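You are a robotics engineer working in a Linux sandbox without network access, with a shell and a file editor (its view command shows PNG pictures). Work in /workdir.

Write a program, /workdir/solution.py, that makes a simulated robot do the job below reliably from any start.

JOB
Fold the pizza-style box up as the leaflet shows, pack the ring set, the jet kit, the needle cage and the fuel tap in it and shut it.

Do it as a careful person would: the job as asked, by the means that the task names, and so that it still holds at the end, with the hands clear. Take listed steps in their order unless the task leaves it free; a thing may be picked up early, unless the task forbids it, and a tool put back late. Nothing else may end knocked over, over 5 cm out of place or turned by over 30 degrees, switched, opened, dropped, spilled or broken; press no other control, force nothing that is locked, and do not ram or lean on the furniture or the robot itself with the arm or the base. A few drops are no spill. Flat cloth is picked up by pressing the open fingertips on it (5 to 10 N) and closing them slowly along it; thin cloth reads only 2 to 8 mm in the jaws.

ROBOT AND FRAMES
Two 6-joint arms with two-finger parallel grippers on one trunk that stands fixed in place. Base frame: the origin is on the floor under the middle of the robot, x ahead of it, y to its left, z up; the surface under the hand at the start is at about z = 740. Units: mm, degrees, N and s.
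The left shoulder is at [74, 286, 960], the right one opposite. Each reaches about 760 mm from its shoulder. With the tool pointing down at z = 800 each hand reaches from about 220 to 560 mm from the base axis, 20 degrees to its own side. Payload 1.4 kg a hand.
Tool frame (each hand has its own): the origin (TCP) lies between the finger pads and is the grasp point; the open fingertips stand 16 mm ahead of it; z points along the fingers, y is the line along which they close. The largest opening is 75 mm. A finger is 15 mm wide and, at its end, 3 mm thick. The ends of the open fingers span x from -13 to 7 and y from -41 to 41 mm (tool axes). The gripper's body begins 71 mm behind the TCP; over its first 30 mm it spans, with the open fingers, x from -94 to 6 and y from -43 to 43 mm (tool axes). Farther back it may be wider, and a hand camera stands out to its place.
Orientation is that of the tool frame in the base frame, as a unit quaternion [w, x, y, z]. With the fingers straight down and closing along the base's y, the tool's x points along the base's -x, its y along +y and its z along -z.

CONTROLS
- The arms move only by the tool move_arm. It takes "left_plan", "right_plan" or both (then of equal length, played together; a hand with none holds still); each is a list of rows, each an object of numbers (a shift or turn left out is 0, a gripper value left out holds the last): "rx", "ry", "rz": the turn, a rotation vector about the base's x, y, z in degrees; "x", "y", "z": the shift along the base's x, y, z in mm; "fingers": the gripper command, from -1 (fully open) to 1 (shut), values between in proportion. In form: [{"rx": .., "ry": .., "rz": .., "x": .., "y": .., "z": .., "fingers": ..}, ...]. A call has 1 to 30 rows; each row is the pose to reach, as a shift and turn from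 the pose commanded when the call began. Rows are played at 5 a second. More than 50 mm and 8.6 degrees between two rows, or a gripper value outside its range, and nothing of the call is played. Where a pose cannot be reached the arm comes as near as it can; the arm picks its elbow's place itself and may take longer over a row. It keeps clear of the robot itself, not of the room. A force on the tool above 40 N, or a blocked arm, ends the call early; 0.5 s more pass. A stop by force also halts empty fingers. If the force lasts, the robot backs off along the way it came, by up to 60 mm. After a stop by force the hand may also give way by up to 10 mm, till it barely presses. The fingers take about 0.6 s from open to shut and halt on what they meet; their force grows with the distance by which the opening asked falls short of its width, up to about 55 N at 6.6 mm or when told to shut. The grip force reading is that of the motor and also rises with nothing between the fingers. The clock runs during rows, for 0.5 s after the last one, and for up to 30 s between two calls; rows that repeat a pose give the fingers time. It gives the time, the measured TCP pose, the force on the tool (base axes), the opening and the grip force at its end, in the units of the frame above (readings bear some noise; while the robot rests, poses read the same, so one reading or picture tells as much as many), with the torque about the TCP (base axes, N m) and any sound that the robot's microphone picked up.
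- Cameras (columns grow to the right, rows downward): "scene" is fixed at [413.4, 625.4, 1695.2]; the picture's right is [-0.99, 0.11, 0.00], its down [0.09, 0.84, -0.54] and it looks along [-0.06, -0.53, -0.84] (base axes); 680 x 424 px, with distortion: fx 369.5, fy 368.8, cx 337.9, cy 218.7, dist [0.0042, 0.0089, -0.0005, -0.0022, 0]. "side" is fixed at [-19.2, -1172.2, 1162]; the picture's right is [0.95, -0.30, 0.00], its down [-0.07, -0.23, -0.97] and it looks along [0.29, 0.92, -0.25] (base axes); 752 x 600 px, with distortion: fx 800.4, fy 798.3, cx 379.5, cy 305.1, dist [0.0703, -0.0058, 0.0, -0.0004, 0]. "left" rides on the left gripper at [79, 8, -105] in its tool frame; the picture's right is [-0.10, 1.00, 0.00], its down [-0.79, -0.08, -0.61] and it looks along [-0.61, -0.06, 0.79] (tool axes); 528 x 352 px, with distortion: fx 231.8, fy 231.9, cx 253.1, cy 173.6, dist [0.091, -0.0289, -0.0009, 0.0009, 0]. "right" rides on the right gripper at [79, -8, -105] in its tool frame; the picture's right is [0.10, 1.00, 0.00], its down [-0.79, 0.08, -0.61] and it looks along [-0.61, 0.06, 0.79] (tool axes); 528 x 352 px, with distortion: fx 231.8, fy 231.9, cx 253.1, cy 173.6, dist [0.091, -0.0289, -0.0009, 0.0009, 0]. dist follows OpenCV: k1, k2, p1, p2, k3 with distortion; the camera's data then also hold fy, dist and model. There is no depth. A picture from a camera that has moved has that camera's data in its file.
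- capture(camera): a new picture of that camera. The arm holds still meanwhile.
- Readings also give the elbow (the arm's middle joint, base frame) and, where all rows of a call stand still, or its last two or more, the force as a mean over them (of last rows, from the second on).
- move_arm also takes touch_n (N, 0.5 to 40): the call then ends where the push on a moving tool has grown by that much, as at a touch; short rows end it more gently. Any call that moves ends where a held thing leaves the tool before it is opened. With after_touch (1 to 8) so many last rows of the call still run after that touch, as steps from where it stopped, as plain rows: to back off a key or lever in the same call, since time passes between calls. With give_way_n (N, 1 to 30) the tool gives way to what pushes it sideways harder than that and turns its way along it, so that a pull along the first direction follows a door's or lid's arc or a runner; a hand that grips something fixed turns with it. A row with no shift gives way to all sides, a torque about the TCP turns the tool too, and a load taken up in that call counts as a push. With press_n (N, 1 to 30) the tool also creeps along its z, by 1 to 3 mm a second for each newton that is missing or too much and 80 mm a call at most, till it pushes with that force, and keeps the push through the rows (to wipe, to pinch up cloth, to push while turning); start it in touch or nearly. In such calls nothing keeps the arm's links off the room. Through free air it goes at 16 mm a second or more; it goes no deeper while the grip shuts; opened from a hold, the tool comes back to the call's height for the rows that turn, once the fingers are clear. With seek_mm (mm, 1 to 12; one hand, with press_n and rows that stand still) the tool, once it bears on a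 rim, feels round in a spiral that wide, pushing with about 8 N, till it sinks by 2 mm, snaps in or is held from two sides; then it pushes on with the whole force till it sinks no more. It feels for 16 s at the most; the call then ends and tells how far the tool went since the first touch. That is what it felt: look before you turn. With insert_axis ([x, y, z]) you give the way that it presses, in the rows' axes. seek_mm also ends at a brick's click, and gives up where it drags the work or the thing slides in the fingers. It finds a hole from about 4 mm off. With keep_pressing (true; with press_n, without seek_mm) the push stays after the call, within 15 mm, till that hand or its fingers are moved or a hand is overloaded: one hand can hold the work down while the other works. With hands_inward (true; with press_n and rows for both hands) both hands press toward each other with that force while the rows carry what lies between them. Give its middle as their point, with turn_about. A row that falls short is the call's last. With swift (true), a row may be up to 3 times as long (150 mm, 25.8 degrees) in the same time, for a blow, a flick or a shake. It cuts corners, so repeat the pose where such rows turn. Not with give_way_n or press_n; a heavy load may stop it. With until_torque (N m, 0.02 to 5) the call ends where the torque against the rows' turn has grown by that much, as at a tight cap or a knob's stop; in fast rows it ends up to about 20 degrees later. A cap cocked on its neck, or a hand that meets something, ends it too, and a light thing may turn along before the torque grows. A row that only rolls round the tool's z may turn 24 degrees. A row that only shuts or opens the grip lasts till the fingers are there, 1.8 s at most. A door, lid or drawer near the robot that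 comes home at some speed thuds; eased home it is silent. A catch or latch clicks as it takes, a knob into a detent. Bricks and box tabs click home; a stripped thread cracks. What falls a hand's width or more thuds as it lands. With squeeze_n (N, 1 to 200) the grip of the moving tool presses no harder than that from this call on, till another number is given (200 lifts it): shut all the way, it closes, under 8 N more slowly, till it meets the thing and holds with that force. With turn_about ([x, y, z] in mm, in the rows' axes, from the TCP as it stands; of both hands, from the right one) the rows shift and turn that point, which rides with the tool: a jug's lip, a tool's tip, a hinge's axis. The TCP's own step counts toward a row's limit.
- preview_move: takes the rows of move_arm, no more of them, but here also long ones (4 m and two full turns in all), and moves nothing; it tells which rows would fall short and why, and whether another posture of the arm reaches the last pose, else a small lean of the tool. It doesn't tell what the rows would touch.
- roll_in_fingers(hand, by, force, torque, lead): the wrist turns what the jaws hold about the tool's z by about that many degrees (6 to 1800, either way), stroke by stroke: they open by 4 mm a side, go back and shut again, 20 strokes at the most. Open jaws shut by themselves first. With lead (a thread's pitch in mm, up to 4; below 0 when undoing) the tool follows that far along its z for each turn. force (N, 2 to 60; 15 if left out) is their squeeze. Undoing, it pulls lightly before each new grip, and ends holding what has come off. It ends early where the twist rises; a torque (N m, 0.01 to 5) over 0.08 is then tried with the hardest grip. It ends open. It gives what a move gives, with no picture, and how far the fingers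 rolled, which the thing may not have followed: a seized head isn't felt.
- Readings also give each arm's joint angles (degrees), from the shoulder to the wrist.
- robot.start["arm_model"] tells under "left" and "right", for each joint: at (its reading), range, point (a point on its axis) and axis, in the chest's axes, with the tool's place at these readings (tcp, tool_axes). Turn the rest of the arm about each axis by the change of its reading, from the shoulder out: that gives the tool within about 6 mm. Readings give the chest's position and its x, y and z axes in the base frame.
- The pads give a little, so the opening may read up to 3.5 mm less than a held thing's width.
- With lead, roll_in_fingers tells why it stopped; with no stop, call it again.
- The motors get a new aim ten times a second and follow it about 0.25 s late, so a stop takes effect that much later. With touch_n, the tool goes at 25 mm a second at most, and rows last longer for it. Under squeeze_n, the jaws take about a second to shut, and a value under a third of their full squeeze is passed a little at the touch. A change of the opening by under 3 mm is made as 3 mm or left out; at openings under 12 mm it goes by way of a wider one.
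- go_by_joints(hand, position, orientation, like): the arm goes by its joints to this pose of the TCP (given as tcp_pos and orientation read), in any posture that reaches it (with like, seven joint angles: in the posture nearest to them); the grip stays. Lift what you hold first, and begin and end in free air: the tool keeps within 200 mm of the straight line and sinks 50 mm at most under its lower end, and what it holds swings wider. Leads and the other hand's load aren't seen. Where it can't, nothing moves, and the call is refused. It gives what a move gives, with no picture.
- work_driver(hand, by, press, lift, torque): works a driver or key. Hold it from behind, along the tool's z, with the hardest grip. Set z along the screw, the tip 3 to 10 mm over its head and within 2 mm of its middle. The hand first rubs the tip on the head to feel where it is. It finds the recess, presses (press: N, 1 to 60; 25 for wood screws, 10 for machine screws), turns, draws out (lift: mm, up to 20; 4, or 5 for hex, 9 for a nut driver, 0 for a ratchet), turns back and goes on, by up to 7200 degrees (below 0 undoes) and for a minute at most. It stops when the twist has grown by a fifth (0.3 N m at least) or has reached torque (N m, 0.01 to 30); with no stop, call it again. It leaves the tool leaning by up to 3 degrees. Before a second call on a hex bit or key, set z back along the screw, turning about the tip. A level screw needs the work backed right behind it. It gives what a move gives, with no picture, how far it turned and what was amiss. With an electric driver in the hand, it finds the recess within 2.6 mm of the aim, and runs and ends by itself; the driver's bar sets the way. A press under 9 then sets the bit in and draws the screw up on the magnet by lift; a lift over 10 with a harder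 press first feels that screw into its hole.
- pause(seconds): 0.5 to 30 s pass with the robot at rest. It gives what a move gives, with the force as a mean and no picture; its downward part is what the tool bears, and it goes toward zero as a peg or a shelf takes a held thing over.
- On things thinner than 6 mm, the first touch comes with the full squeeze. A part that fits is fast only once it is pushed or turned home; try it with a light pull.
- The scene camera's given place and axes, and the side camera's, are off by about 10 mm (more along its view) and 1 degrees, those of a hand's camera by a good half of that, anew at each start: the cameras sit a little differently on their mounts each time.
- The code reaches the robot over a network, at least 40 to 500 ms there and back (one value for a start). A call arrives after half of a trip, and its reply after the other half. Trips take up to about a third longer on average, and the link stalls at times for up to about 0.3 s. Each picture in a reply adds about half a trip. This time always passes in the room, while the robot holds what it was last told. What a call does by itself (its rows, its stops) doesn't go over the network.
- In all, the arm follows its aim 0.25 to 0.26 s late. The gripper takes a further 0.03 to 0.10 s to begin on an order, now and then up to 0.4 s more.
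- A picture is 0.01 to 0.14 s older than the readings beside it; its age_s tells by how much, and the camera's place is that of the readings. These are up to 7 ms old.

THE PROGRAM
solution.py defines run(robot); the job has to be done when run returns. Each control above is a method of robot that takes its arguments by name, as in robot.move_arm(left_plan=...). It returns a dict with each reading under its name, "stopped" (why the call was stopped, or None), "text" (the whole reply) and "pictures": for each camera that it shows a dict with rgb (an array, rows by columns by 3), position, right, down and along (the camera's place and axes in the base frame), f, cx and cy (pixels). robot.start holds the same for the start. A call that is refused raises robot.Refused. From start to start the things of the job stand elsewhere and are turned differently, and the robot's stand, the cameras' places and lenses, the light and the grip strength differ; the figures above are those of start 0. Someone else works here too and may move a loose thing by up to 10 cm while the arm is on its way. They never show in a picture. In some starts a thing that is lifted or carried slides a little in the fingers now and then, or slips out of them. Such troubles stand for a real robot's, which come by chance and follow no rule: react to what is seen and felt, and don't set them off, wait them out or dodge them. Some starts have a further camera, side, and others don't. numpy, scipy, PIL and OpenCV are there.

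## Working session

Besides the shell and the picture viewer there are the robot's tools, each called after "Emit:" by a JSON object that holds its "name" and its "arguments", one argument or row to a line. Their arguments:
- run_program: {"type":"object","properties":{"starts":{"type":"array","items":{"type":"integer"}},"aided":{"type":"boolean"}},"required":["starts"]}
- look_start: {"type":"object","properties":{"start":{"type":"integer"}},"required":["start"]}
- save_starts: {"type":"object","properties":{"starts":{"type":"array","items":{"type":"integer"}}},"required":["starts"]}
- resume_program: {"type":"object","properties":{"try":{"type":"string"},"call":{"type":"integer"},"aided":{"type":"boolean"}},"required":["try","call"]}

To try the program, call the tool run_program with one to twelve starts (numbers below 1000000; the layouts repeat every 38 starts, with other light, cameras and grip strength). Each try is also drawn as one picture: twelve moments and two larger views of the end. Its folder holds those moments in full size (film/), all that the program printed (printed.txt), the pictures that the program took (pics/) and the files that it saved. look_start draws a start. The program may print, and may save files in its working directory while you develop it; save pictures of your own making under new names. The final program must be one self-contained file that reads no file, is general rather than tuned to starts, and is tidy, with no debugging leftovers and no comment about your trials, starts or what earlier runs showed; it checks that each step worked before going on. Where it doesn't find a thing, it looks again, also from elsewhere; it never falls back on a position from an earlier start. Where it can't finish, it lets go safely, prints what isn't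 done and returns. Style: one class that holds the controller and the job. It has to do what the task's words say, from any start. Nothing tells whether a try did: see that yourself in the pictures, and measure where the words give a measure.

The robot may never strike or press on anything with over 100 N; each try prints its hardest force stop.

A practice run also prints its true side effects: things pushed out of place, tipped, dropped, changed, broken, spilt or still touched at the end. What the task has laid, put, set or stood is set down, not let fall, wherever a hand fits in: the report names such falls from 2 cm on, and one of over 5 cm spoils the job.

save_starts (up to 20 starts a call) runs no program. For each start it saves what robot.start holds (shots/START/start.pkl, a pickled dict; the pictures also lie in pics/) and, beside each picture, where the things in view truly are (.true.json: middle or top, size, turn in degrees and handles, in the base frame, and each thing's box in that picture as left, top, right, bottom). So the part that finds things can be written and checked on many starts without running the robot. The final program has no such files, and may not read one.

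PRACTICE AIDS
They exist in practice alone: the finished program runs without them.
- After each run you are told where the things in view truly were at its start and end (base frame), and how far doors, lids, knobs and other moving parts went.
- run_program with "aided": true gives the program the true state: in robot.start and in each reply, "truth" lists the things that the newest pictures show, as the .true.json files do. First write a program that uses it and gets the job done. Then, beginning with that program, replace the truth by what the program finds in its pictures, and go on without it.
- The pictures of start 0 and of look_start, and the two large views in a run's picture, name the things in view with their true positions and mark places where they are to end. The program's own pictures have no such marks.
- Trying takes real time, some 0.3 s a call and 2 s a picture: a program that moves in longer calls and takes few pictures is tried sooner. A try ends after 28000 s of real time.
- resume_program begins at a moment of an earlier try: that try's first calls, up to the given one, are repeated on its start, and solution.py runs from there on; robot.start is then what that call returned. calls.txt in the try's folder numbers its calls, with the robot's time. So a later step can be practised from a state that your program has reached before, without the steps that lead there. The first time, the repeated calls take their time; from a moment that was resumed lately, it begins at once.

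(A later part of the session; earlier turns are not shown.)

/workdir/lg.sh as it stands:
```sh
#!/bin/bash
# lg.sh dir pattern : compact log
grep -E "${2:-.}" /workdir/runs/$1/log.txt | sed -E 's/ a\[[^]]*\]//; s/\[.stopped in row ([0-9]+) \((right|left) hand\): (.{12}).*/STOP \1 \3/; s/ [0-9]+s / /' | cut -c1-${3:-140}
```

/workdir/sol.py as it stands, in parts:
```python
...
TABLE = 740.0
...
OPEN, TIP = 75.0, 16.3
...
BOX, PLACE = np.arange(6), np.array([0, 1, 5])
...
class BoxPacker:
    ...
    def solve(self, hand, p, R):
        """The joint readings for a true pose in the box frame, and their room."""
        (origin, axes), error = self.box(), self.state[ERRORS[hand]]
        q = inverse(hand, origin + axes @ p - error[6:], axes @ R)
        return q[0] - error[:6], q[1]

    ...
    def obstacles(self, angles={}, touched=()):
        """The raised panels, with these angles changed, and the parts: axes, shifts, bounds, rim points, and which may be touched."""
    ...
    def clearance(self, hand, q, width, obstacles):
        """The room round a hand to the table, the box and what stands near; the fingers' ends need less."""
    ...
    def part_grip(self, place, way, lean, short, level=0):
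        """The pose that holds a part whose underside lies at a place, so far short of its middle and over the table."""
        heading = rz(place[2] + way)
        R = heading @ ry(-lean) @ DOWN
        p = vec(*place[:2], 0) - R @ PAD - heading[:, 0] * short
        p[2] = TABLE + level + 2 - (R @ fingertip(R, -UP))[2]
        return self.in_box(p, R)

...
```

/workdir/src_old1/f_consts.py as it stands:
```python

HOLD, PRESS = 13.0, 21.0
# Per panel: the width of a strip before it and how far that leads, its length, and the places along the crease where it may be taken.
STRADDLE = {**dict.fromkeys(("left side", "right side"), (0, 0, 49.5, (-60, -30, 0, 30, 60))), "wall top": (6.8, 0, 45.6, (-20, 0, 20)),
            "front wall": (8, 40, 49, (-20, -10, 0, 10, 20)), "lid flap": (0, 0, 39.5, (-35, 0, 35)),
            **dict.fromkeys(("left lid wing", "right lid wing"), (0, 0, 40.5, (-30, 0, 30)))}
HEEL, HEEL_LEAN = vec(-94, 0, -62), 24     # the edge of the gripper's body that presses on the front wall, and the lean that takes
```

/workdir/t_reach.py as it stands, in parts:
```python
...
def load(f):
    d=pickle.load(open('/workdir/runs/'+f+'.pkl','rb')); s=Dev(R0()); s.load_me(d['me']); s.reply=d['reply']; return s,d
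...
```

```bash
cd /workdir; cat src/i_parts.py; cat src/f_consts.py
```

```text
    # ------------------------------------------------------------ the parts

    def part_grip(self, place, way, lean, short, level=0):
        """The pose that holds a part whose underside lies at a place, so far short of its middle and over the table."""
        heading = rz(place[2] + way)
        R = heading @ ry(-lean) @ DOWN
        p = vec(*place[:2], 0) - R @ PAD - heading[:, 0] * short
        p[2] = TABLE + level + 2 - (R @ fingertip(R, -UP))[2]
        return self.in_box(p, R)

    def sight(self, name, highs=(0,)):
        """Seeks a part in a new picture, with a liking for its last place; gives the fit, the place, and by which of these heights
        the right hand is higher than it reads, as told by the part's size."""
        view, last, found = self.view("right", self.capture("right")), self.parts.get(name, np.zeros(3)), [(0, None, 0)]
        for high in highs:
            place, score = find_part((*view[:-1], view[-1] + UP * (high + 2)), name, self.table)
            if score:
                found.append((score - high ** 2 / 1e4 + 0.08 * (np.linalg.norm((place - last)[:2]) < 25), place, high))
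        self.note("sight", name, *max(found, key=lambda sighting: sighting[0]))
        return max(found, key=lambda sighting: sighting[0])

    def seek(self, name):
        """Looks for a part where it was last, and then all over its half of the table."""
        last, sightings = [self.parts[name][:2]] if name in self.parts else [], []
        for spot in last + [(320, -340), (480, -330), (620, -220), (470, -140), (310, -140), (400, 20)]:
            spot, obstacles, options = self.in_box(vec(*spot, TABLE), DOWN)[0], [self.obstacles()], []
            for R, cost in self.leanings("right", spot, range(-30, 51, 10), range(-90, 91, 30)):
                score, path = self.rate("right", [(spot - R[:, 2] * 145, R)], OPEN, obstacles)
                options += [(score - 4 * cost, path[0])] * int(score > 4)
            if options:
                self.travel("right", self.choose(options, name), OPEN)
                sightings.append(self.sight(name, (-12, 0))[:2])
                if sightings[-1][0] > SURE:
                    break
        self.parts[name] = self.choose([sighting for sighting in sightings if sighting[0] > LIKELY], f"find the {name}")

    def packed(self, name):
        """Whether a part was last seen within the box's walls."""
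        return name in self.parts and abs(self.in_box(vec(*self.parts[name][:2], TABLE), DOWN)[0]).max() < 72

    def plan_move(self, name, targets, level, failed):
        """How to grip a part, its width there, the opening for it, and the pose and the place, of these (cost, place) targets, where to set it down."""
        (length, width, _), obstacles, options, floor = PARTS[name][0], [self.obstacles({}, [name])], [], CARD * self.packed(name)
        for way, lean, short in product(range(0, 360, 90), (*range(-30, 41, 10), 45), (0, 13)):
            size = length if way % 180 else width
            if level and size > width + 5 or short and lean < 40:
                continue
            for opening, skew in product((OPEN, size + 14)[:1 + (size < 58)], (0, -12, 12, -24, 24)[:1 if size > 62 else 5]):
                p, R = self.part_grip(self.parts[name], way + skew, lean, short, floor)
                score, path = self.rate("right", [(p + UP * z, R) for z in (0, 25, 60)], opening, obstacles)
                if score > 0:
                    score = min(score, 8) - (OPEN - opening) / 2 - sum(8 for grip in failed if abs(grip[0] - way) < 45 and grip[1] == lean)
                    break
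            else:
                continue
            for cost, place in targets:
                ends = []
                for swing in (0, 180) if level else (-way,):
                    p, R = self.part_grip(place, way + swing - (way % 180 if level else 0), lean, short, level)
                    room, end = self.rate("right", [(p, R), (p + UP * (66 if level else 30), R)], size + 10, obstacles)
                    if room > 0:
                        total = score + min(room, 6) - cost - abs(lean - 10) / 10 - abs(skew) / 5 - (size - width) / 3 - short / 4
                        plan = (way + skew, lean, short), size, opening, (p, R), place + (0, 0, swing * (not level))
                        ends.append((total - abs(end[0] - path[0]).max() / 60, plan))
                options += ends
                if ends:
                    break
        return self.choose(options, name) if options else None

    def move_part(self, name, targets, level=0, goes=8):
        """Takes a part to the first of some places that can be reached; False if none can."""
        failed = []
        for _ in range(goes):
            if name not in self.parts:
                self.seek(name)
            if level and np.linalg.norm((self.parts[name] - targets()[0][1])[:2]) < 15:
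                return True
            plan, before, floor = self.plan_move(name, targets(), level, failed), self.parts[name], CARD * self.packed(name)
            if plan is None:
                return False
            grip, size, opening, end, place = plan
            (p, R), hover = self.part_grip(before, *grip), 52 + max(grip[1], 0) * 0.6 + 6 * floor
            if not self.travel("right", self.nearest("right", p + UP * hover, R), OPEN):
                failed.append(grip)
                continue
            score, seen, high = self.sight(name, range(-18, 7, 6))
            if score < SURE:
                failed.append(grip)
                self.seek(name)
                continue
            self.parts[name] = seen
            period = 90 if PARTS[name][0][0] == PARTS[name][0][1] else 180
            change = seen - before
            change[2] = (change[2] + period / 2) % period - period / 2
            if np.linalg.norm(change / (25, 25, 15)) > 1:
                continue
            p, R = self.part_grip(before + change, *grip, floor - 0.7 * high)
            heights = np.array((42, 30, 22, 15, 9, 4, 0)) + np.r_[6 * floor, 8 * floor, 4 * floor, np.zeros(4)]
            self.steer("right", [(p + UP * z, R) for z in heights], [opening] * 7, [np.zeros(6)] * 7, (2,))
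            if -6 < self.grip("right", 0, 25) - size < 6:
                try:
                    arrived = self.carry(end, level or floor)
                except Unfinished:
                    self.travel("right", self.nearest("right", p + UP * 30, R))
                    self.set_down((p, R), size)
                    raise
                if arrived:
                    self.set_down(end, size)
                    self.parts[name] = place
                    score, seen, _ = self.sight(name)
                    if score > LIKELY and np.linalg.norm((seen - place)[:2]) < 50:
                        return True
                    self.seek(name)
                    if self.packed(name) or not level:
                        return True
                    continue
            failed.append(grip)
            (p, R), _ = self.pose("right"), self.grip("right", opening)
            self.follow("right", [(p + UP * z, R) for z in (15, 35, 55)], free=True)
            self.parts[name] = vec(*self.arm("right")[0][:2], before[2])
            self.seek(name)
        raise Unfinished(f"pick up the {name}")

    def carry(self, end, boxed):
        """Carries what the right hand holds to over a pose, low but clear of the box's walls; False if it slips out."""
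        (p, R), width, goal = self.pose("right", self.aim["right"]), self.width("right"), self.nearest("right", *end)
        n = 3 + int(max(np.linalg.norm(end[0] - p) / 30, abs(goal - self.aim["right"]).max() / 7))
        poses = [(p + UP * 15, R)]
        for at, q in zip(np.linspace(p, end[0], n), np.linspace(self.aim["right"], goal, n)):
            high = np.interp(box_distance(at[:2], -90, 90), (60, 110), (66, 32)) if boxed else 32
            poses.append((at + UP * high, self.pose("right", q)[1]))
        poses.append((end[0] + UP * (42 if boxed else 32), end[1]))
        self.make_room("right", [self.nearest("right", *pose) for pose in poses])
        there = self.follow("right", poses, rest=2, free=True)
        for _ in range(3):
            if abs(self.width("right") - width) > 5:
                return False
            if there and (abs(end[0][:2]).max() > 90 or self.look("right")):
                break
            there = self.travel("right", self.nearest("right", *poses[-1]))
        return abs(self.width("right") - width) < 5

    def set_down(self, end, size):
        (p, R), high = end, self.pose("right")[0][2] - end[0][2]
        heights = [high, *np.arange(high - 4, 14, -12), 11, 6, 1, -2]
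        self.steer("right", [(p + UP * z, R) for z in heights], [0] * len(heights), [np.zeros(6)] * len(heights), (2,))
        self.grip("right", min(size + 10, OPEN))
        p, R = self.pose("right")
        self.follow("right", [(p + UP * z, R) for z in (8, 25, 50, 75)], free=True)

    def standing(self, place):
        """A score for how well the box, at a place, lies on the table and keeps clear of the leaflet's foot."""
        rim = np.vstack([points @ R.T + shift for points, R, shift in zip(RIMS, *frames(self.angles()))])[::3]
        ahead, aside = (self.leaflet[self.leaflet[:, 2] == TABLE, :2] - place[:2] - (rim @ rz(place[2]).T)[:, None, :2]).T
        gap = np.where(abs(aside) < 12, ahead, np.hypot(ahead, aside)).min(initial=40)
        return gap / 2 - max(0, self.table[0] + 90 - place[0]) / 3

    def station(self, name):
        """The place for the box that suits a stage of the work."""
        if name in self.stations:
            return self.stations[name]
        (near, far), options = np.array(STATIONS[name], float), []
        for x, swing in product(range(350, 451, 5), (0, -4, 4, 8)):
            place = near + (far - near) * (x - near[0]) / (far[0] - near[0]) + (0, 0, swing)
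            options.append((self.standing(place) - abs(x - near[0]) / 15 - abs(swing) / 2, place))
        return self.choose(options, "find a place for the box")

    def in_way(self, places):
        """How deep places lie in the room that the blank needs on its way to its first station and there."""
        depths = []
        for x, y, swing in np.linspace(self.state[PLACE], self.station("front"), 5)[1:]:
            local = (places - (x, y)) @ rz(swing)[:2, :2]
            depths.append(np.minimum(200 - abs(local[..., 0]), local[..., 1] + np.interp(abs(local[..., 0]), (130, 200), (310, 215))))
        return np.max(depths, 0)

    def free_places(self, name, cost):
        """Places where a part can stand free on the table, the cheapest first."""
        places = self.room[(self.room < (680, 0)).all(1)]
        others = [place[:2] for other, place in self.parts.items() if other != name]
        places = places[(cdist(places, np.reshape(others, (-1, 2))).min(1, initial=99) > 76) & (cdist(places, self.leaflet[:, :2]).min(1, initial=99) > 70)]
        costs = cost(places)
        return [(costs[i], vec(*places[i], atan(places[i, 1] + 300, places[i, 0] - 60))) for i in np.argsort(costs)[:40]]

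    def clear_way(self):
        """Sets the parts that lie where the box is folded aside."""
        def cost(places):
            return np.maximum(self.in_way(places) + 10, 0) / 2 + abs(np.linalg.norm(places - (60, -300), axis=1) - 300) / 60 + places[:, 1] / 100

        for name in sorted(PARTS, key=lambda n: self.parts.get(n, (0, 0))[1]):
            if name not in self.parts or self.in_way(self.parts[name][:2]) > 0:
                self.move_part(name, lambda: self.free_places(name, cost))

    def pack(self, name):
        def slot():
            origin, axes = self.box()
            return [(0, vec(*(origin + axes @ (*PARTS[name][3], 0))[:2], self.state[5] + 90))]

        def cost(places):
            return np.linalg.norm(places - self.state[:2] - (0, -260), axis=1) / 30

        for _ in range(2):
            if self.move_part(name, slot, CARD) or self.packed(name):
                return
            self.move_part(name, lambda: self.free_places(name, cost))
        raise Unfinished(f"reach the {name}")

HOLD, PRESS = 13.0, 21.0
# Per panel: the width of a strip before it, its length, and the places along the crease where it may be taken.
STRADDLE = {**dict.fromkeys(("left side", "right side"), (0, 49.5, (-60, -30, 0, 30, 60))), "wall top": (6.8, 45.6, (-20, 0, 20)),
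            "lid flap": (0, 41, (-35, 0, 35)), **dict.fromkeys(("left lid wing", "right lid wing"), (0, 41, (-30, 0, 30)))}
HEEL, HEEL_LEAN = vec(-94, 0, -62), 24     # the edge of the gripper's body that presses on the front wall, and the lean that takes

SURE, LIKELY = 0.68, 0.44                   # the fits from which a part counts as found, and as worth a closer look
# Where the left and the right hand look at the table from: place and roll.
STANCES = (((250, 210, 1000, 0), (250, -260, 1000, 0)), ((400, 120, 950, -30), (420, -230, 930, 20)), ((330, 330, 960, 20), (330, -380, 940, -15)))
# Ways to lift a flat panel: the inner fingertip's distance from the crease, the tool's tilt, its push inward, and where the load lies.
STYLES = ((14, -3, 4, (0.18, 0.3)), (52, -2.4, 0, (0.18, 0.3)), (52, -2.4, 4, (0.2, 0.3, 0.4)))
PAD = vec(-3, 0, 7)                         # the middle of what the fingers hold a part with
# Where the box is best worked on, near to and far from the robot.
STATIONS = {"front": ((365, -55, 10), (445, -145, -6)), "back": ((380, 85, -6), (445, 140, 1)), "lid": ((380, 10, -8), (445, 0, -8)),
            "right back ear": ((380, 85, -4), (445, 45, 12)), "left back ear": ((380, 85, -6), (445, 60, -14))}
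SIDES = ("left side", "right side")
FRONT = ("front wall", "wall top", "inner wall", "left front ear", "right front ear")
```

```bash
cd /workdir; cat src/b_vision.py; cat t_p2.py t_raw.py t_part.py | head -60
```

```text
# ---------------------------------------------------------------- pictures

CAMERA_AXES = {h: turn(turn_of(np.array([[-0.098 * s, 0.995, 0], [-0.786, -0.077 * s, -0.613], [-0.61, -0.06 * s, 0.79]]).T))
               for h, s in SIDE.items()}
# Colours, as bounds on their hues less those of the table.
BLUE, BROWN, WHITE = ((-0.16, -0.05, -0.6), (0.13, 0.05, 0.45)), ((0.55, -0.03, -1), (1.1, 0.11, 0.7)), ((0.2, -0.06, 0.25), (0.56, 0.08, 9))
SHADED_BLUE = ((-0.16, -0.07, -1.1), (0.16, 0.07, 0.45))
# name: size, the colour of the body, the colour of the label, the place in the box
PARTS = {
    "ring set": ((54, 54, 18), WHITE, ((0.6, -9, -0.6), (9, -0.15, 0.6)), (-30, 42)),
    "jet kit": ((60, 42, 20), ((0.1, -0.1, -9), (0.45, 0.06, -0.3)), ((-9, -9, -0.7), (-0.2, -0.05, 0.3)), (37, 35)),
    "needle cage": ((45, 40, 20), ((0.45, 0, -0.9), (0.95, 0.16, 9)), ((0.1, 0.14, -0.4), (0.85, 9, 0.7)), (37, -34)),
    "fuel tap": ((66, 46, 21), WHITE, ((1.05, 0.18, -0.3), (9, 9, 0.9)), (-33, -30)),
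}
FINGER_OUTLINE = np.array([(6, 23, -48.5), (6, 20, -40), (6, 15.8, -30.4), (6, 10.7, -18.3), (6, 7.8, -11), (6, 6.1, -3.2),
                           (6, 3, 15.5), (6, 0, 16.3), (-4.6, 0, 16.3), (-11, 0, 10.2), (-22, 0, -3.8), (-33, 0, -22)])


def project(pic, points, R, c):
    """Pixels of points for a camera with the axes R at c."""
    local = (points - c) @ R
    x, y = (local[..., i] / np.maximum(local[..., 2], 1e-3) for i in (0, 1))
    k1, k2, p1, p2, _ = pic["dist"]
    r2 = np.minimum(x * x + y * y, 2.6)
    g = 1 + k1 * r2 + k2 * r2 * r2
    return np.stack([(x * g + 2 * p1 * x * y + p2 * (r2 + 2 * x * x)) * pic["f"] + pic["cx"],
                     (y * g + p1 * (r2 + 2 * y * y) + 2 * p2 * x * y) * pic["fy"] + pic["cy"]], -1)


def sample(image, pixels):
    flat = pixels.reshape(len(pixels), -1, 2).astype(np.float32)
    values = cv2.remap(image, flat[..., 0], flat[..., 1], cv2.INTER_LINEAR, borderMode=cv2.BORDER_REPLICATE)
    return values.reshape(*pixels.shape[:-1], *image.shape[2:])


def peaks(values, at, span):
    """Place and height of each row's best peak, with a liking for the middle."""
    rows, best = np.arange(len(values)), np.argmax(values * np.exp(-0.5 * (at / span) ** 2), 1)
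    j = np.clip(best, 1, len(at) - 2)
    a, b, c = values[rows, j - 1], values[rows, j], values[rows, j + 1]
    shift = np.clip(0.5 * (a - c) / np.minimum(a - 2 * b + c, -1e-6), -1, 1)
    return at[j] + (at[1] - at[0]) * shift, np.where((j == best) & (b >= a) & (b >= c), b, 0)


def inside(outline, points):
    a, b = np.asarray(outline, float), np.roll(outline, -1, 0)
    x, y = points[:, :1], points[:, 1:2]
    with np.errstate(all="ignore"):
        crossed = x < a[:, 0] + (y - a[:, 1]) * (b[:, 0] - a[:, 0]) / (b[:, 1] - a[:, 1])
    return (((a[:, 1] > y) != (b[:, 1] > y)) & crossed).sum(1) % 2 == 1


def cast(axes, shifts, c, points):
    """The first panel (or -1) on each ray from c, and its distance as a share of the point's."""
    share, hit = np.full(len(points), np.inf), np.full(len(points), -1)
    for i, (R, shift) in enumerate(zip(axes, shifts)):
        eye, ray = (c - shift) @ R, (points - c) @ R
        with np.errstate(all="ignore"):
            s = (CARD * (eye[2] > CARD / 2) - eye[2]) / ray[:, 2]
            at = eye[:2] + ray[:, :2] * s[:, None]
            near = np.flatnonzero((s > 0) & (s < share) & (at > LOW[i, :2]).all(1) & (at < HIGH[i, :2]).all(1))
        near = near[inside(OUTLINES[i], at[near])]
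        for slot in SLOTS if i == 0 else ():
            near = near[~inside(slot, at[near])]
        share[near], hit[near] = s[near], i
    return hit, share


def edge_samples():
    """Points along the panels' outlines and the creases: panel, place, direction and kind."""
    rows, lines = [], []
    for name in CREASES:
        _, middle, axis, outline = PANELS[name]
        ends = [(vec(*p) - middle) @ axis for p in outline if abs((vec(*p) - middle) @ (-axis[1], axis[0])) < 0.1]
        lines.append(middle + np.outer(np.arange(min(ends), max(ends)), axis))
        if name not in ("wall top", "inner wall"):
            rows += [(NAMES.index(name), *p, *axis, GROOVE) for p in lines[-1][7:-6:9]]
    for i, outline in [*enumerate(OUTLINES), *((0, np.array(slot[::-1], float)) for slot in SLOTS)]:
        for a, b in zip(outline, np.roll(outline, -1, 0)):
            length = np.linalg.norm(b - a)
            n = int((length - 2) / 5)
            for p in (a + unit(b - a) * (1.5 + (k + 0.5) / n * (length - 3)) for k in range(n)):
                rows.append((i, *p, *unit(b - a), FOLD if cdist([p], np.vstack(lines)).min() < 1 else CUT))
    rows = np.array(rows)
    return rows[:, 0].astype(int), rows[:, 1:3], rows[:, 3:5], rows[:, 5]


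CUT, FOLD, GROOVE = range(3)
EDGE_PANEL, EDGE_AT, EDGE_WAY, EDGE_KIND = edge_samples()
RIMS = [np.insert(EDGE_AT[EDGE_PANEL == i], 2, CARD / 2, 1) for i in range(len(NAMES))]


def camera_mount(pic, hand, width):
    """A hand camera's axes and place in the tool frame, from the fingers' outline, and the share that fits."""
    light = cv2.GaussianBlur(np.log(pic["rgb"].astype(np.float32).max(2) + 20), (0, 0), 0.7)
    rows = []
    for s in (-1, 1):
        outline = FINGER_OUTLINE[2:-1] * (1, s, 1) + (0, s * width / 2, 0)
        for a, b in zip(outline, outline[1:]):
            n = max(3, int(np.linalg.norm(b - a) / 2))
            rows += [(*(a + (b - a) * (k + 0.5) / n), *unit(b - a), s) for k in range(n)]
    points, ways, signs = np.split(np.array(rows), [3, 6], 1)

    def pose(x):
        return turn(x[3:]) @ CAMERA_AXES[hand], vec(79, 8 * SIDE[hand], -105) + x[:3]

    def seen(x):
        u = project(pic, points, *pose(x))
        return u, unit(project(pic, points + ways, *pose(x)) - u)[:, ::-1] * (-1, 1) * signs

    grid = [np.r_[CAMERA_AXES[hand] @ d, 0, 0, 0] for d in product(*[np.arange(-12, 13, step) for step in (1.5, 1.5, 4)])]
    u, normal = np.array([project(pic, points, *pose(x)) for x in grid]), seen(np.zeros(6))[1]
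    x = grid[np.argmax(np.minimum(sample(light, u + 2 * normal) - sample(light, u - 2 * normal), 0.4).sum(1))]
    prior = np.diag(vec(6, 6, 6, 0.3, 0.3, 0.3) ** -2)
    for span in (4, 3, 2):
        (u, normal), at = seen(x), np.arange(-span - 1, span + 1.1, 0.5)
        profile = np.exp(sample(light, u[:, None] + normal[:, None] * at[:, None]))
        offset, height = peaks(profile[:, 4:] - profile[:, :-4], at[2:-2], span)
        found = u + normal * offset[:, None]
        for _ in range(3):
            miss, *nudged = (((project(pic, points, *pose(x + e)) - found) * normal).sum(1)[height > 6]
                             for e in np.vstack([np.zeros(6), np.eye(6) * 0.05]))
            J, weight = (np.array(nudged) - miss).T / 0.05, 2 / (1 + (miss / 0.7) ** 2)
            x = x - np.linalg.solve(J.T @ (J * weight[:, None]) + prior, J.T @ (weight * miss) + prior @ x)
    return pose(x), (abs(miss) < 0.8).sum() / len(points)


def own_hand_mask(pic, mount, width):
    """Where a hand camera sees its own fingers and gripper."""
    mask = np.zeros(pic["rgb"].shape[:2], np.uint8)
    shapes = [np.vstack([(6, 24, -70), FINGER_OUTLINE, (-58, 0, -40), (6, 0, -70)]) * (1, s, 1) + (0, s * width / 2, 0) for s in (-1, 1)]
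    shapes.append(np.array([(6, s * y, z) for s in (-1, 1) for y, z in ((66, -66), (66, -85), (60, -100))[::s]]))
    for shape in shapes:
        cv2.fillPoly(mask, [project(pic, shape, *mount).astype(np.int32)], 1)
    mask[315:, 60:470] = 1
    return cv2.dilate(mask, np.ones((7, 7), np.uint8))



def hues(rgb):
    """Logarithmic red over blue, green over the mean of both, and brightness."""
    r, g, b = np.moveaxis(np.log(rgb.astype(np.float32) + 10), -1, 0)
    return np.dstack([r - b, g - (r + b) / 2, (r + g + b) / 3])


def within(values, bounds):
    return ((values > bounds[0]) & (values < bounds[1])).all(-1)


def grid(low, high, step):
    """Places on the table's plane; rows run along x and columns along y."""
    return np.dstack(np.meshgrid(*(np.arange(a, b, step, float) for a, b in zip(low, high)), indexing="ij"))


def shadow(shapes, eye, z, step):
    """The outline that flat shapes cast from an eye on a level plane: a mask, and the place of its first cell."""
    flat = [(eye + (s - eye) * ((z - eye[2]) / np.minimum(s[:, 2:] - eye[2], -40)))[:, :2] for s in shapes]
    low, high = np.vstack(flat).min(0) - 5 * step, np.vstack(flat).max(0) + 5 * step
    mask = np.zeros(np.ceil((high - low) / step).astype(int), np.uint8)
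    for outline in flat:
        cv2.fillPoly(mask, [np.round((outline - low)[:, ::-1] / step * 16).astype(np.int32)], 1, shift=4)
    return mask, low


def overlap(field, mask):
    """The sum of a field under a mask, for each cell that the mask's first cell may lie on."""
    return cv2.filter2D(field.astype(np.float32), -1, mask.astype(np.float32), anchor=(0, 0), borderType=cv2.BORDER_CONSTANT)


def footprint(name, place, margin=0):
    """The corners of a part's underside, for its place (x, y, turn) on the table."""
    half = vec(*PARTS[name][0][:2], 0) / 2 + (margin, margin, 0)
    return half * np.array([(1, 1, 0), (-1, 1, 0), (-1, -1, 0), (1, -1, 0)]) @ rz(place[2]).T + (*place[:2], TABLE)


def top_view(view, places, z):
    """A view's hues at these places of a level plane, and which of them it shows."""
    pic, tones, hidden, R, c = view
    points = np.dstack([places, np.full(places.shape[:2], z)])
    u, local = project(pic, points, R, c), (points - c) @ R
    shown = (np.hypot(local[..., 0], local[..., 1]) < 1.55 * local[..., 2]) & within(u, (1, vec(*hidden.shape[::-1]) - 2))
    return sample(tones, u), shown & (sample(hidden, u) < 0.5)


def find_part(view, name, corner):
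    """A part's place (x, y, turn) beyond the table's corner in a view, and how well its outline and colours fit there."""
    size, body, label, _ = PARTS[name]
    top, best, eye = TABLE + size[2], (None, 0), view[-1]
    places = grid(corner - 10, (800, 300), 2.5)
    tones, shown = top_view(view, places, top)
    seeds = cv2.GaussianBlur((within(tones, label) & shown).astype(np.float32), (0, 0), 5)
    seeds *= np.sqrt(cv2.GaussianBlur((within(tones, body) & shown).astype(np.float32), (0, 0), 8))
    for _ in range(3):
        _, height, _, (column, row) = cv2.minMaxLoc(seeds)
        if height < 0.03:
            break
        cv2.circle(seeds, (column, row), 22, 0, -1)
        seed = places[row, column]
        near = grid(seed - 110, seed + 110, 1.5)
        tones, shown = top_view(view, near, top)
        marked = within(tones, label) * shown
        own = marked | within(tones, body)
        shaded = own | within(tones, (vec(*body[0]) - (0.08, 0, 1.3), body[1])) & ~within(tones, BLUE)
        plain = within(tones, BLUE) | within(tones, BROWN) & ~own
        inner, outer = (0.4 + 0.1 * own + 0.5 * shaded - 1.4 * plain) * shown, (1.0 * plain - 0.5 * own - 0.5 * shaded) * shown

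        def fit(angle, middle):
            foot = footprint(name, (*middle, angle))
            lid = foot + (0, 0, size[2])
            faces = [lid] + [np.array([foot[i - 1], foot[i], lid[i], lid[i - 1]]) for i in range(4)]
            mask, first = shadow(faces, eye, top, 1.5)
            ring = cv2.dilate(mask, np.ones((9, 9), np.uint8)) - mask
            score = (overlap(inner, mask) + 0.7 * overlap(outer, ring)) / (mask.sum() + 0.7 * ring.sum())
            middles = middle + near - first
            _, score, _, (j, i) = cv2.minMaxLoc(score * np.minimum(overlap(marked, mask) / 50, 1) * (middles > corner + 5).all(-1))
            return vec(*middles[i, j], angle), score

        place = max((fit(a, seed) for a in range(0, 180, 10)), key=lambda found: found[1])[0]
        best = max([best] + [fit(place[2] + a, place[:2]) for a in np.arange(-9, 10, 1.5)], key=lambda found: found[1])
    return best
from t_part import *
import glob
def show(fs,name):
    ims=[]
    for f in fs:
        s,d=load(f); v=s.view('right',d['pic']); r=[find_part((*v[:-1],v[-1]+UP*(h+2)),name,s.table) for h in (-12,0)]; t=d['known'][name]; print(f,s.table,[(None if p is None else p.round(),round(float(sc),2)) for p,sc in r],t['centre'],t['yaw'])
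        im=cv2.resize(d['pic']['rgb'],None,fx=1.3,fy=1.3,interpolation=cv2.INTER_CUBIC); pl=max(r,key=lambda x:x[1])[0]
        if pl is not None:
            foot=footprint(name,pl); u=project(d['pic'],foot+(0,0,PARTS[name][0][2]),v[3],v[4]); cv2.polylines(im,[((u+.5)*1.3).astype(np.int32)],True,(255,0,0),1)
        ims.append(im[:400,:,::-1])
    while len(ims)%2: ims.append(ims[0]*0)
    cv2.imwrite('v/m.png',np.vstack([np.hstack(ims[i:i+2]) for i in range(0,len(ims),2)]))
if __name__=='__main__': show(['runs/'+f+'.pkl' for f in sys.argv[2:]],sys.argv[1])
import sys,pickle,cv2,numpy as np
ims=[cv2.resize(pickle.load(open('runs/'+f+'.pkl','rb'))['pic']['rgb'][:320,:,::-1],None,fx=1.3,fy=1.3,interpolation=cv2.INTER_CUBIC) for f in sys.argv[1:]]
while len(ims)%2: ims.append(ims[0]*0)
cv2.imwrite('v/m.png',np.vstack([np.hstack(ims[i:i+2]) for i in range(0,len(ims),2)]))
import sys,pickle
from dev import *
class R0:
    Refused=Exception
def load(f):
    d=pickle.load(open(f,'rb')); r=R0(); r.start=d['reply']; s=BoxPacker(r); s.__dict__.update(d['me']); s.reply=d['reply']; s.table=vec(150,-600) if s.table is None else s.table; return s,d
if __name__=='__main__':
    ims=[]
    for f in sys.argv[2:]:
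        s,d=load(f); v=s.view('right',d['pic']); name=sys.argv[1]; pl,sc=find_part(v,name,s.table); t=d['known'][name]
        print(f,pl,round(sc,2),t['centre'],t['yaw'],t['size'])
        im=cv2.resize(d['pic']['rgb'],None,fx=3,fy=3,interpolation=cv2.INTER_CUBIC); foot=footprint(name,pl)
        for P in (foot,foot+(0,0,PARTS[name][0][2])):
            u=project(d['pic'],P,v[3],v[4]); cv2.polylines(im,[((u+.5)*3).astype(np.int32)],True,(255,0,0),1)
        c=((u.mean(0)+.5)*3).astype(int); c=np.clip(c,220,(1584-220,1056-220)); ims.append(im[c[1]-220:c[1]+220,c[0]-220:c[0]+220,::-1])
    cv2.imwrite('v/m.png',np.hstack(ims))
```

```bash
cd /workdir; ./lg.sh 079_start89 "sight|MARK|FAIL|choose" 150 | head -40; ls runs/079_start89/*.pkl | tr '\n' ' ' | cut -c1-1500; grep -n "def survey" -A75 src/d_look.py
```

```text
MARK survey call 9 17:46:37 [330. 135. 14.]
choose fuel tap 27 18.0 (0, 10, 0) 46 75 [-187. -600. 19.]
sight fuel tap 0.9412417693895835 [349.5 -340.5 38.5] 0
sight fuel tap 0.9353088896455819 [311.6 -491.1 144.5] 0
choose needle cage 33 17.5 (0, 10, 0) 40 75 [-139. -536. 19.]
sight needle cage 1.0224697530464224 [360. -230.2 17. ] 0
sight needle cage 1.0211604505855925 [337.4 -414.8 157. ] 0
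choose ring set 30 16.6 (0, 10, 0) 54 75 [-100. -624. 19.]
sight ring set 1.016652255078089 [439.8 -171. 34. ] 0
sight ring set 1.0058949001007877 [400.9 -491.2 63. ] 0
choose jet kit 32 12.0 -10 12 114 57 90 0
sight jet kit 0 None 0
choose jet kit 42 12.0 -6 47 60 76 90 0
sight jet kit 0 None 0
choose jet kit 27 9.3 7 51 56 57 90 0
sight jet kit 0 None 0
choose jet kit 42 10.7 20 35 81 58 90 0
sight jet kit 0 None 0
choose jet kit 33 12.0 31 18 105 59 90 0
sight jet kit 0 None 0
choose jet kit 37 10.7 42 41 70 62 90 0
sight jet kit 0 None 0
FAIL clear_way find the jet kit
choose jet kit 32 12.0 -11 12 114 58 90 0
sight jet kit 0 None 0
choose jet kit 42 12.0 -6 48 60 76 90 0
sight jet kit 0 None 0
choose jet kit 28 9.3 6 51 56 57 90 0
sight jet kit 0 None 0
choose jet kit 42 10.7 19 35 81 58 90 0
sight jet kit 0 None 0
choose jet kit 33 12.0 30 19 105 59 90 0
sight jet kit 0 None 0
choose jet kit 37 10.7 41 41 70 62 90 0
sight jet kit 0 None 0
FAIL clear_way find the jet kit
END FAIL clear_way
MARK retire call 72 17:48:31 [330. 135. 14.]
runs/079_start89/look002.pkl runs/079_start89/look003.pkl runs/079_start89/look005.pkl runs/079_start89/look006.pkl runs/079_start89/look008.pkl runs/079_start89/look009.pkl runs/079_start89/look011.pkl runs/079_start89/look020.pkl runs/079_start89/look022.pkl runs/079_start89/look031.pkl runs/079_start89/look033.pkl runs/079_start89/look042.pkl runs/079_start89/look044.pkl runs/079_start89/look046.pkl runs/079_start89/look048.pkl runs/079_start89/look050.pkl runs/079_start89/look052.pkl runs/079_start89/look054.pkl runs/079_start89/look057.pkl runs/079_start89/look058.pkl runs/079_start89/look060.pkl runs/079_start89/look062.pkl runs/079_start89/look064.pkl runs/079_start89/look066.pkl runs/079_start89/look068.pkl runs/079_start89/look070.pkl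 runs/079_start89/retire.pkl runs/079_start89/survey.pkl 
246:    def survey(self):
247-        """Finds the cameras' mounts, the blank, the table's edges, the leaflet and the parts."""
248-        views, found, fits = [], False, dict.fromkeys(HANDS, 0.5)
249-        for stance in STANCES:
250-            self.spread(stance)
251-            pics = {hand: self.capture(hand) for hand in HANDS}
252-            for hand in (h for h in HANDS if fits[h] < 0.75):
253-                mount, fit = camera_mount(pics[hand], hand, self.width(hand))
254-                if fit > fits[hand]:
255-                    self.mount[hand], fits[hand] = mount, fit
256-            found = found or self.find_box([self.view(hand, pics[hand]) for hand in HANDS], range(-80, 81, 4), 400)
257-            for hand in HANDS:
258-                if found:
259-                    self.fit(hand, pics[hand], self.layers(hand, pics[hand]), (28, 20, 12, 7, 4, 3))
260-                views.append(self.view(hand, pics[hand]))
261-            if found and len(views) > 2:
262-                self.map_table(views)
263-                sightings = {name: max((find_part(view, name, self.table) for view in views), key=lambda s: s[1]) for name in PARTS}
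264-                self.parts = {name: place for name, (place, score) in sightings.items() if score > LIKELY}
265-                if min(score for _, score in sightings.values()) > SURE:
266-                    break
267-        if not found:
268-            raise Unfinished("find the blank")
269-        self.map_table(views)
270-
271-    def outlines(self):
272-        """The panels' outlines in the base frame."""
273-        return [np.insert(outline, 2, 0, 1) @ R.T + shift for outline, R, shift in zip(OUTLINES, *self.panels())]
274-
275-    def map_table(self, views):
276-        places = grid((100, -700), (900, 700), 5)
277-        seen, free, blank = np.zeros((3, *places.shape[:2]), np.uint8)
278-        for view in views:
279-            tones, shown = top_view(view, places, TABLE)
280-            seen |= shown
281-            free |= shown & within(tones, BLUE)
282-        for outline in self.outlines() + [footprint(name, place, 12) for name, place in self.parts.items()]:
283-            cv2.fillPoly(blank, [((outline[:, :2] - places[0, 0]) / 5).round().astype(np.int32)[:, ::-1]], 1)
284-        blank = cv2.dilate(blank, np.ones((3, 3), np.uint8))
285-        top = cv2.morphologyEx(free, cv2.MORPH_OPEN, np.ones((9, 9), np.uint8))
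286-        near = np.argmax(top.sum(1) > 30)
287-        self.table = places[near, np.argmax(top[near:near + 70].sum(0) > 15)]
288-        whole = cv2.morphologyEx(top | blank, cv2.MORPH_CLOSE, np.ones((13, 13), np.uint8))
289-        inland = (cv2.distanceTransform(whole, cv2.DIST_L2, 5) > 9) & (places[..., 0] > self.table[0] + 42)
290-        self.room = places[::3, ::3][inland[::3, ::3]]
291-        other = seen & (1 - (free | blank))
292-        other &= cv2.dilate(cv2.morphologyEx(other, cv2.MORPH_OPEN, np.ones((13, 19), np.uint8)), np.ones((7, 9), np.uint8))
293-        other[:near + 45] = 0
294-        foot = [places[np.argmax(column), j] for j, column in enumerate(other.T) if j % 4 == 0 and column.any()]
295-        self.leaflet = np.array([(x + 0.45 * h, y, TABLE + h) for x, y in foot if y > self.table[1] for h in range(0, 271, 30)]).reshape(-1, 3)
```

```bash
cd /workdir; python3 t_p2.py "jet kit" 079_start89/look003 079_start89/look009 079_start89/look044 079_start89/look022
```

```text
runs/079_start89/look003.pkl [ 150. -600.] [(array([ 204., -427.,   63.]), 0.26), (array([ 207., -432.,   62.]), 0.31)] [225.0, -418.0, 750.0] -115.0
runs/079_start89/look009.pkl [ 190. -540.] [(None, 0.0), (None, 0.0)] [225.0, -418.0, 750.0] -115.0
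runs/079_start89/look044.pkl [ 185. -540.] [(None, 0.0), (None, 0.0)] [225.0, -418.0, 750.0] -115.0
runs/079_start89/look022.pkl [ 185. -540.] [(None, 0.0), (None, 0.0)] [225.0, -418.0, 750.0] -115.0
```

View /workdir/v/m.png

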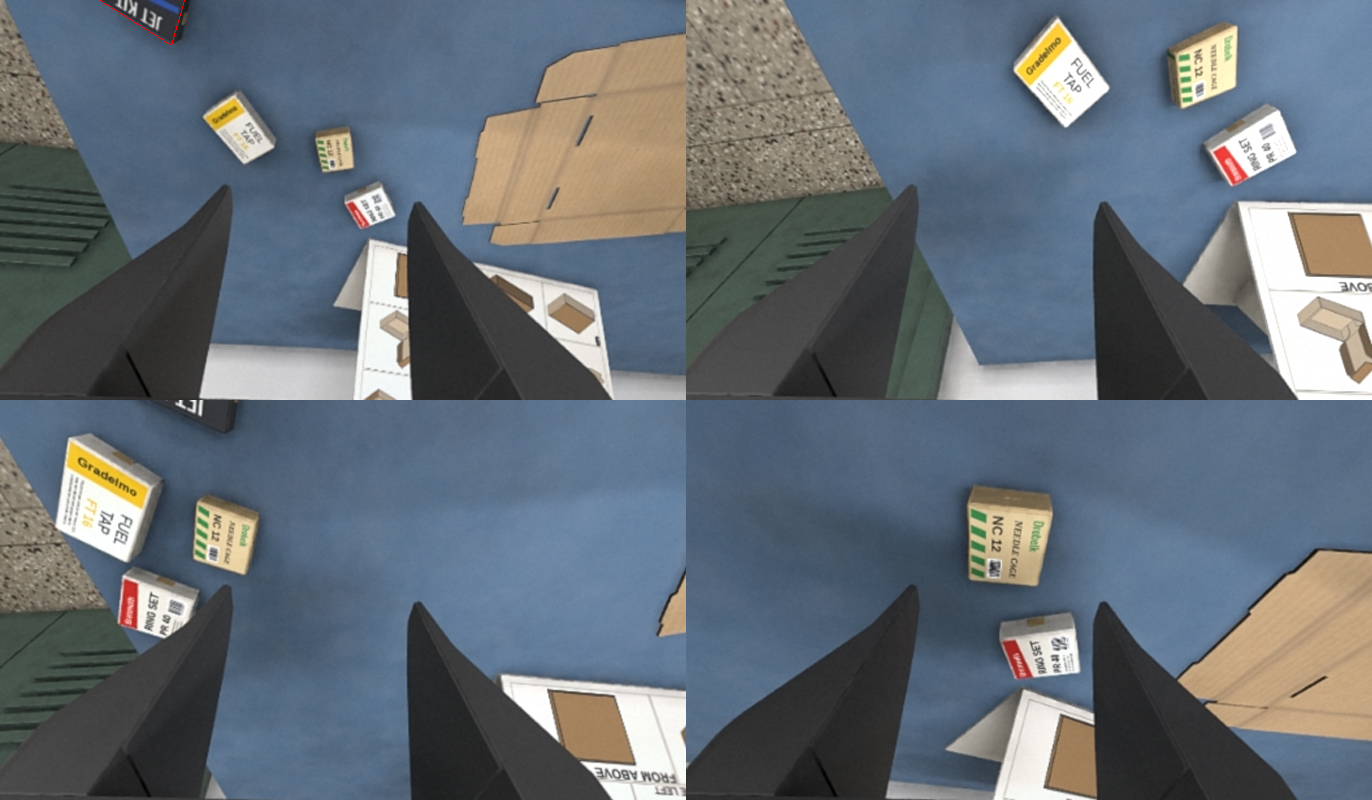

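```bash
cd /workdir; sed -n 225,245p src/d_look.py; grep -n "def leanings" -A12 src/d_look.py; python3 - <<'E'
import json,glob,numpy as np
for n in range(38):
    t={}
    for f in glob.glob(f'shots/{n}/pics/*.true.json'):
        d=json.load(open(f)); d=d if isinstance(d,list) else d.get('things',d)
        for x in d: t[x['name']]=x
    print(n,' '.join(f"{k[:3]}({t[k]['centre'][0]:.0f},{t[k]['centre'][1]:.0f})" for k in t if k in('ring set','jet kit','needle cage','fuel tap','pizza-style box') or 'leaflet' in k))
E
```

```text
        fields = [(shown & (places > self.table).all(2)) * (2.0 * within(tones, BROWN) - 1) for tones, shown in tops]
        for swing in turns:
            self.state[5], scores = start[2] + swing, 0
            for view, field in zip(views, fields):
                mask, corner = shadow(self.outlines(), view[-1], TABLE, step)
                scores = scores + sample(overlap(field, mask), (corner + shifts - places[0, 0])[..., ::-1] / step)
            if scores.max() > best[0]:
                best = scores.max(), start + (*shifts.reshape(-1, 2)[scores.argmax()], swing)
        self.state[PLACE] = start if best[1] is None else best[1]
        self.cov[PLACE], self.cov[:, PLACE] = 0, 0
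        self.doubt(PLACE, (30, 30, 6))
        return best[1] is not None

    def spread(self, stance):
        """Brings both hands, open, to poses high over the table."""
        paths = {}
        for hand in HANDS:
            q = stance_joints(hand, stance)
            paths[hand] = list(np.linspace(self.aim[hand], q, 2 + int(abs(q - self.aim[hand]).max() / 7))[1:])
        self.play(paths, dict.fromkeys(HANDS, OPEN), dict.fromkeys(HANDS, np.zeros(6)), rest=2, free=True)

0 piz(382,156) rin(478,-282) jet(285,-356) nee(336,-114) fue(522,-169)
1 piz(498,191) rin(649,-201) jet(582,-59) nee(517,-203) fue(492,-397)
2 piz(451,95) rin(455,-300) jet(373,-216) nee(653,-106) fue(577,-380)
3 piz(387,59) rin(549,-201) jet(442,-275) nee(357,-241) fue(695,-167)
4 piz(392,143) rin(315,-281) jet(278,-382) nee(257,-86) fue(525,-219)
5 piz(305,200) rin(261,-111) jet(442,-54) nee(375,-289) fue(399,-158)
6 piz(468,191) rin(291,-304) jet(260,30) nee(309,-208) fue(322,-103)
7 piz(380,66) rin(274,-379) jet(302,-273) nee(389,-245) fue(463,-367)
8 piz(395,116) rin(276,-140) jet(330,-260) nee(209,-1) fue(428,-189)
9 piz(423,249) rin(669,-13) jet(315,2) nee(575,-56) fue(427,-9)
10 piz(413,180) rin(240,0) jet(347,-179) nee(428,-259) fue(352,-63)
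11 piz(389,179) rin(436,-311) jet(338,-272) nee(643,-282) fue(559,-74)
12 piz(408,90) rin(275,-259) jet(475,-277) nee(561,-107) fue(369,-255)
13 piz(330,135) rin(429,-180) jet(225,-418) nee(349,-238) fue(335,-348)
14 piz(413,124) rin(322,-136) jet(599,-5) nee(470,-144) fue(597,-176)
15 piz(545,153) rin(615,-118) jet(454,-241) nee(433,-134) fue(559,-221)
16 piz(309,118) rin(272,-141) jet(284,-355) nee(275,-236) fue(474,-296)
17 piz(491,259) rin(432,-230) jet(654,-24) nee(405,-73) fue(551,-5)
18 piz(388,170) rin(293,-86) jet(458,-331) nee(497,-252) fue(385,-175)
19 piz(433,132) rin(395,-134) jet(422,-251) nee(558,-88) fue(326,-245)
20 piz(479,153) rin(410,-213) jet(610,-311) nee(376,-103) fue(618,-175)
21 piz(453,88) rin(415,-310) jet(517,-365) nee(547,-222) fue(711,-259)
22 piz(352,84) rin(278,-266) jet(369,-171) nee(487,-108) fue(364,-267)
23 piz(394,290) rin(323,13) jet(348,-144) nee(485,-44) fue(398,-252)
24 piz(320,168) rin(318,-157) jet(442,-137) nee(480,-52) fue(471,-254)
25 piz(414,176) rin(355,-169) jet(374,-304) nee(468,-80) fue(489,-255)
26 piz(336,251) rin(412,-114) jet(360,-309) nee(279,-165) fue(542,-192)
27 piz(443,231) rin(357,-229) jet(413,-109) nee(390,-30) fue(527,-161)
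28 piz(395,23) rin(308,-173) jet(265,-308) nee(445,-413) fue(383,-278)
29 piz(494,-43) rin(413,-322) jet(313,-286) nee(304,-51) fue(502,-378)
30 piz(430,302) rin(414,-66) jet(441,-193) nee(506,-18) fue(252,-172)
31 piz(459,40) rin(318,-157) jet(325,-270) nee(510,-236) fue(606,-178)
32 piz(439,99) rin(398,-167) jet(302,-185) nee(348,-308) fue(545,-175)
33 piz(430,81) rin(313,-223) jet(303,-118) nee(373,-310) fue(405,-142)
34 piz(460,61) rin(275,-185) jet(561,-240) nee(406,-170) fue(413,-259)
35 piz(356,168) rin(359,-121) jet(325,-262) nee(466,-78) fue(249,-165)
36 piz(416,170) rin(491,-210) jet(544,-69) nee(309,-179) fue(599,-275)
37 piz(446,150) rin(378,-273) jet(490,-278) nee(504,-154) fue(626,-174)
```

```bash
cd /workdir; ./lg.sh 079_start85 "sight|MARK|FAIL|choose (ring|jet|needle|fuel)" 150 | head -50; grep -c . runs/079_start85/log.txt; ./lg.sh 079_start85 . 170 | tail -8
```

```text
MARK survey call 6 17:45:56 [423. 249. -7.]
choose needle cage 6 10.5 (0, 30, 0) 40 75 [217. -497. 19.]
sight needle cage 1.0013060410839867 [592.7 -53.9 45.5] 0
sight needle cage 1.0194677425621212 [599.2 -278.9 1.5] 0
choose fuel tap 10 9.5 (0, 20, 0) 46 75 [223. -421. 19.]
sight fuel tap 0.8803079085722687 [442.4 -5.6 70. ] 0
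sight fuel tap 0.9390602737536533 [611.4 -204.4 11.5] 0
choose jet kit 18 7.5 (0, 40, 0) 42 75 [295. -516. 18.]
sight jet kit 0.8507268870457364 [322.3 13.3 118.5] 6
sight jet kit 0.7091055314872314 [659.9 -313.2 -1.5] 0
MARK clear_way call 40 17:47:21 [423. 249. -7.]
MARK fold_sides call 97 17:51:00 [351. -51. 10.] LS=74 RS=75
MARK turn_front_ears call 116 17:52:34 [354. -53. 11.] LS=75 RS=75 LFE=74 RFE=74
MARK fold_front call 190 17:56:50 [372. -50. 10.] LS=90 RS=90 LFE=90 RFE=90 FW=89 WT=91 IW=88
MARK turn_back_ears call 238 17:59:47 [368. 95. -4.] LS=89 RS=90 LFE=90 RFE=90 LBE=91 RBE=90 FW=89 WT=90 IW=89
MARK fold_wings call 290 18:02:56 [352. 84. 2.] LS=89 RS=89 LFE=90 RFE=90 LBE=90 RBE=90 FW=89 WT=90 IW=89 LW=88 RW=86 FL=82
MARK lift_lid call 316 18:04:18 [361. 16. -6.] LS=89 RS=89 LFE=90 RFE=90 LBE=90 RBE=90 FW=89 WT=90 IW=90 BW=90 LID=4 LW=88 RW=86 FL=66
FAIL pack_parts reach the ring set
FAIL pack_parts reach the ring set
END FAIL pack_parts
MARK retire call 322 18:04:31 [361. 16. -6.] LS=89 RS=89 LFE=90 RFE=90 LBE=90 RBE=90 FW=89 WT=90 IW=90 BW=32 LID=4 LW=88 RW=86 FL=66
359
320 look r 0.79 d [0. 1. 4.] boxerr [13. -5. -0.] |
320 look l 0.76 d [-7. -3. 2.] boxerr [11. -6. -1.] |
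320 look r 0.79 d [-1. 2. 4.] boxerr [13. -5. -0.] |
FAIL pack_parts reach the ring set
END FAIL pack_parts
321 travel l:[-121 377 193] e[-4 -2 3] F[1 1 2] w0/41 D7 |
322 travel r:[-32 -417 192] e[-5 0 2] F[1 0 2] w0/39 D10 |
MARK retire call 322 18:04:31 [361. 16. -6.] LS=89 RS=89 LFE=90 RFE=90 LBE=90 RBE=90 FW=89 WT=90 IW=90 BW=32 LID=4 LW=88 RW=86 FL=66
```

```bash
cd /workdir; cat t_reach.py | head -12; ls runs/079_start85/look3*.pkl; cat > t_far.py <<'E'
from t_reach import *
s,d=load(sys.argv[1]); name=sys.argv[2]
print(s.parts, s.state[PLACE], s.table); print([ (k,v['centre'],v['yaw'],v['size']) for k,v in d['known'].items() if 'leaf' in k or k==name])
print(s.leaflet[s.leaflet[:,2]==TABLE][:,:2].tolist())
ob=s.obstacles({},[name]); keep=s.leaflet
for way in range(0,360,90):
  for lean in (20,30,40,45,50,55):
    p,R=s.part_grip(s.parts[name],way,lean,0); q,room=s.solve('right',p,R); s.leaflet=keep
    a=s.clearance('right',q,OPEN,ob); s.leaflet=np.zeros((0,3)); b=s.clearance('right',q,OPEN,ob)
    if room>-20: print(way,lean,round(room,1),round(a,1),round(b,1),q.round())
E
python3 t_far.py 079_start85/look318 "ring set"
```

```text
from dev import *
import sys
class R0:
    class Refused(Exception): pass
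    start=pickle.load(open('/workdir/shots/0/start.pkl','rb'))
def load(f):
    d=pickle.load(open('/workdir/runs/'+f+'.pkl','rb')); s=Dev(R0()); s.load_me(d['me']); s.reply=d['reply']; return s,d
if __name__=='__main__':
    import os; os.chdir('/tmp')
    s,d=load('078_start54/look293'); print(s.state[PLACE],s.table,s.leaflet[s.leaflet[:,2]==740][:,:2].T, s.station('back'))
    name='right lid wing'; moved=[name]; ob=[s.obstacles({name:0},moved)]; here=s.state[PLACE].copy()
    for sh in [(0,0,0),(-15,0,0),(-30,0,0),(0,0,5),(0,0,10),(-15,0,5),(0,-60,0),(0,-100,0)]:
runs/079_start85/look303.pkl
runs/079_start85/look309.pkl
runs/079_start85/look316.pkl
runs/079_start85/look319.pkl
runs/079_start85/look320.pklTraceback (most recent call last):
  File "/workdir/t_far.py", line 2, in <module>
    s,d=load(sys.argv[1]); name=sys.argv[2]
        ~~~~^^^^^^^^^^^^^
  File "/workdir/t_reach.py", line 7, in load
    d=pickle.load(open('/workdir/runs/'+f+'.pkl','rb')); s=Dev(R0()); s.load_me(d['me']); s.reply=d['reply']; return s,d
                  ~~~~^^^^^^^^^^^^^^^^^^^^^^^^^^^^^^^^
FileNotFoundError: [Errno 2] No such file or directory: '/workdir/runs/079_start85/look318.pkl'
```

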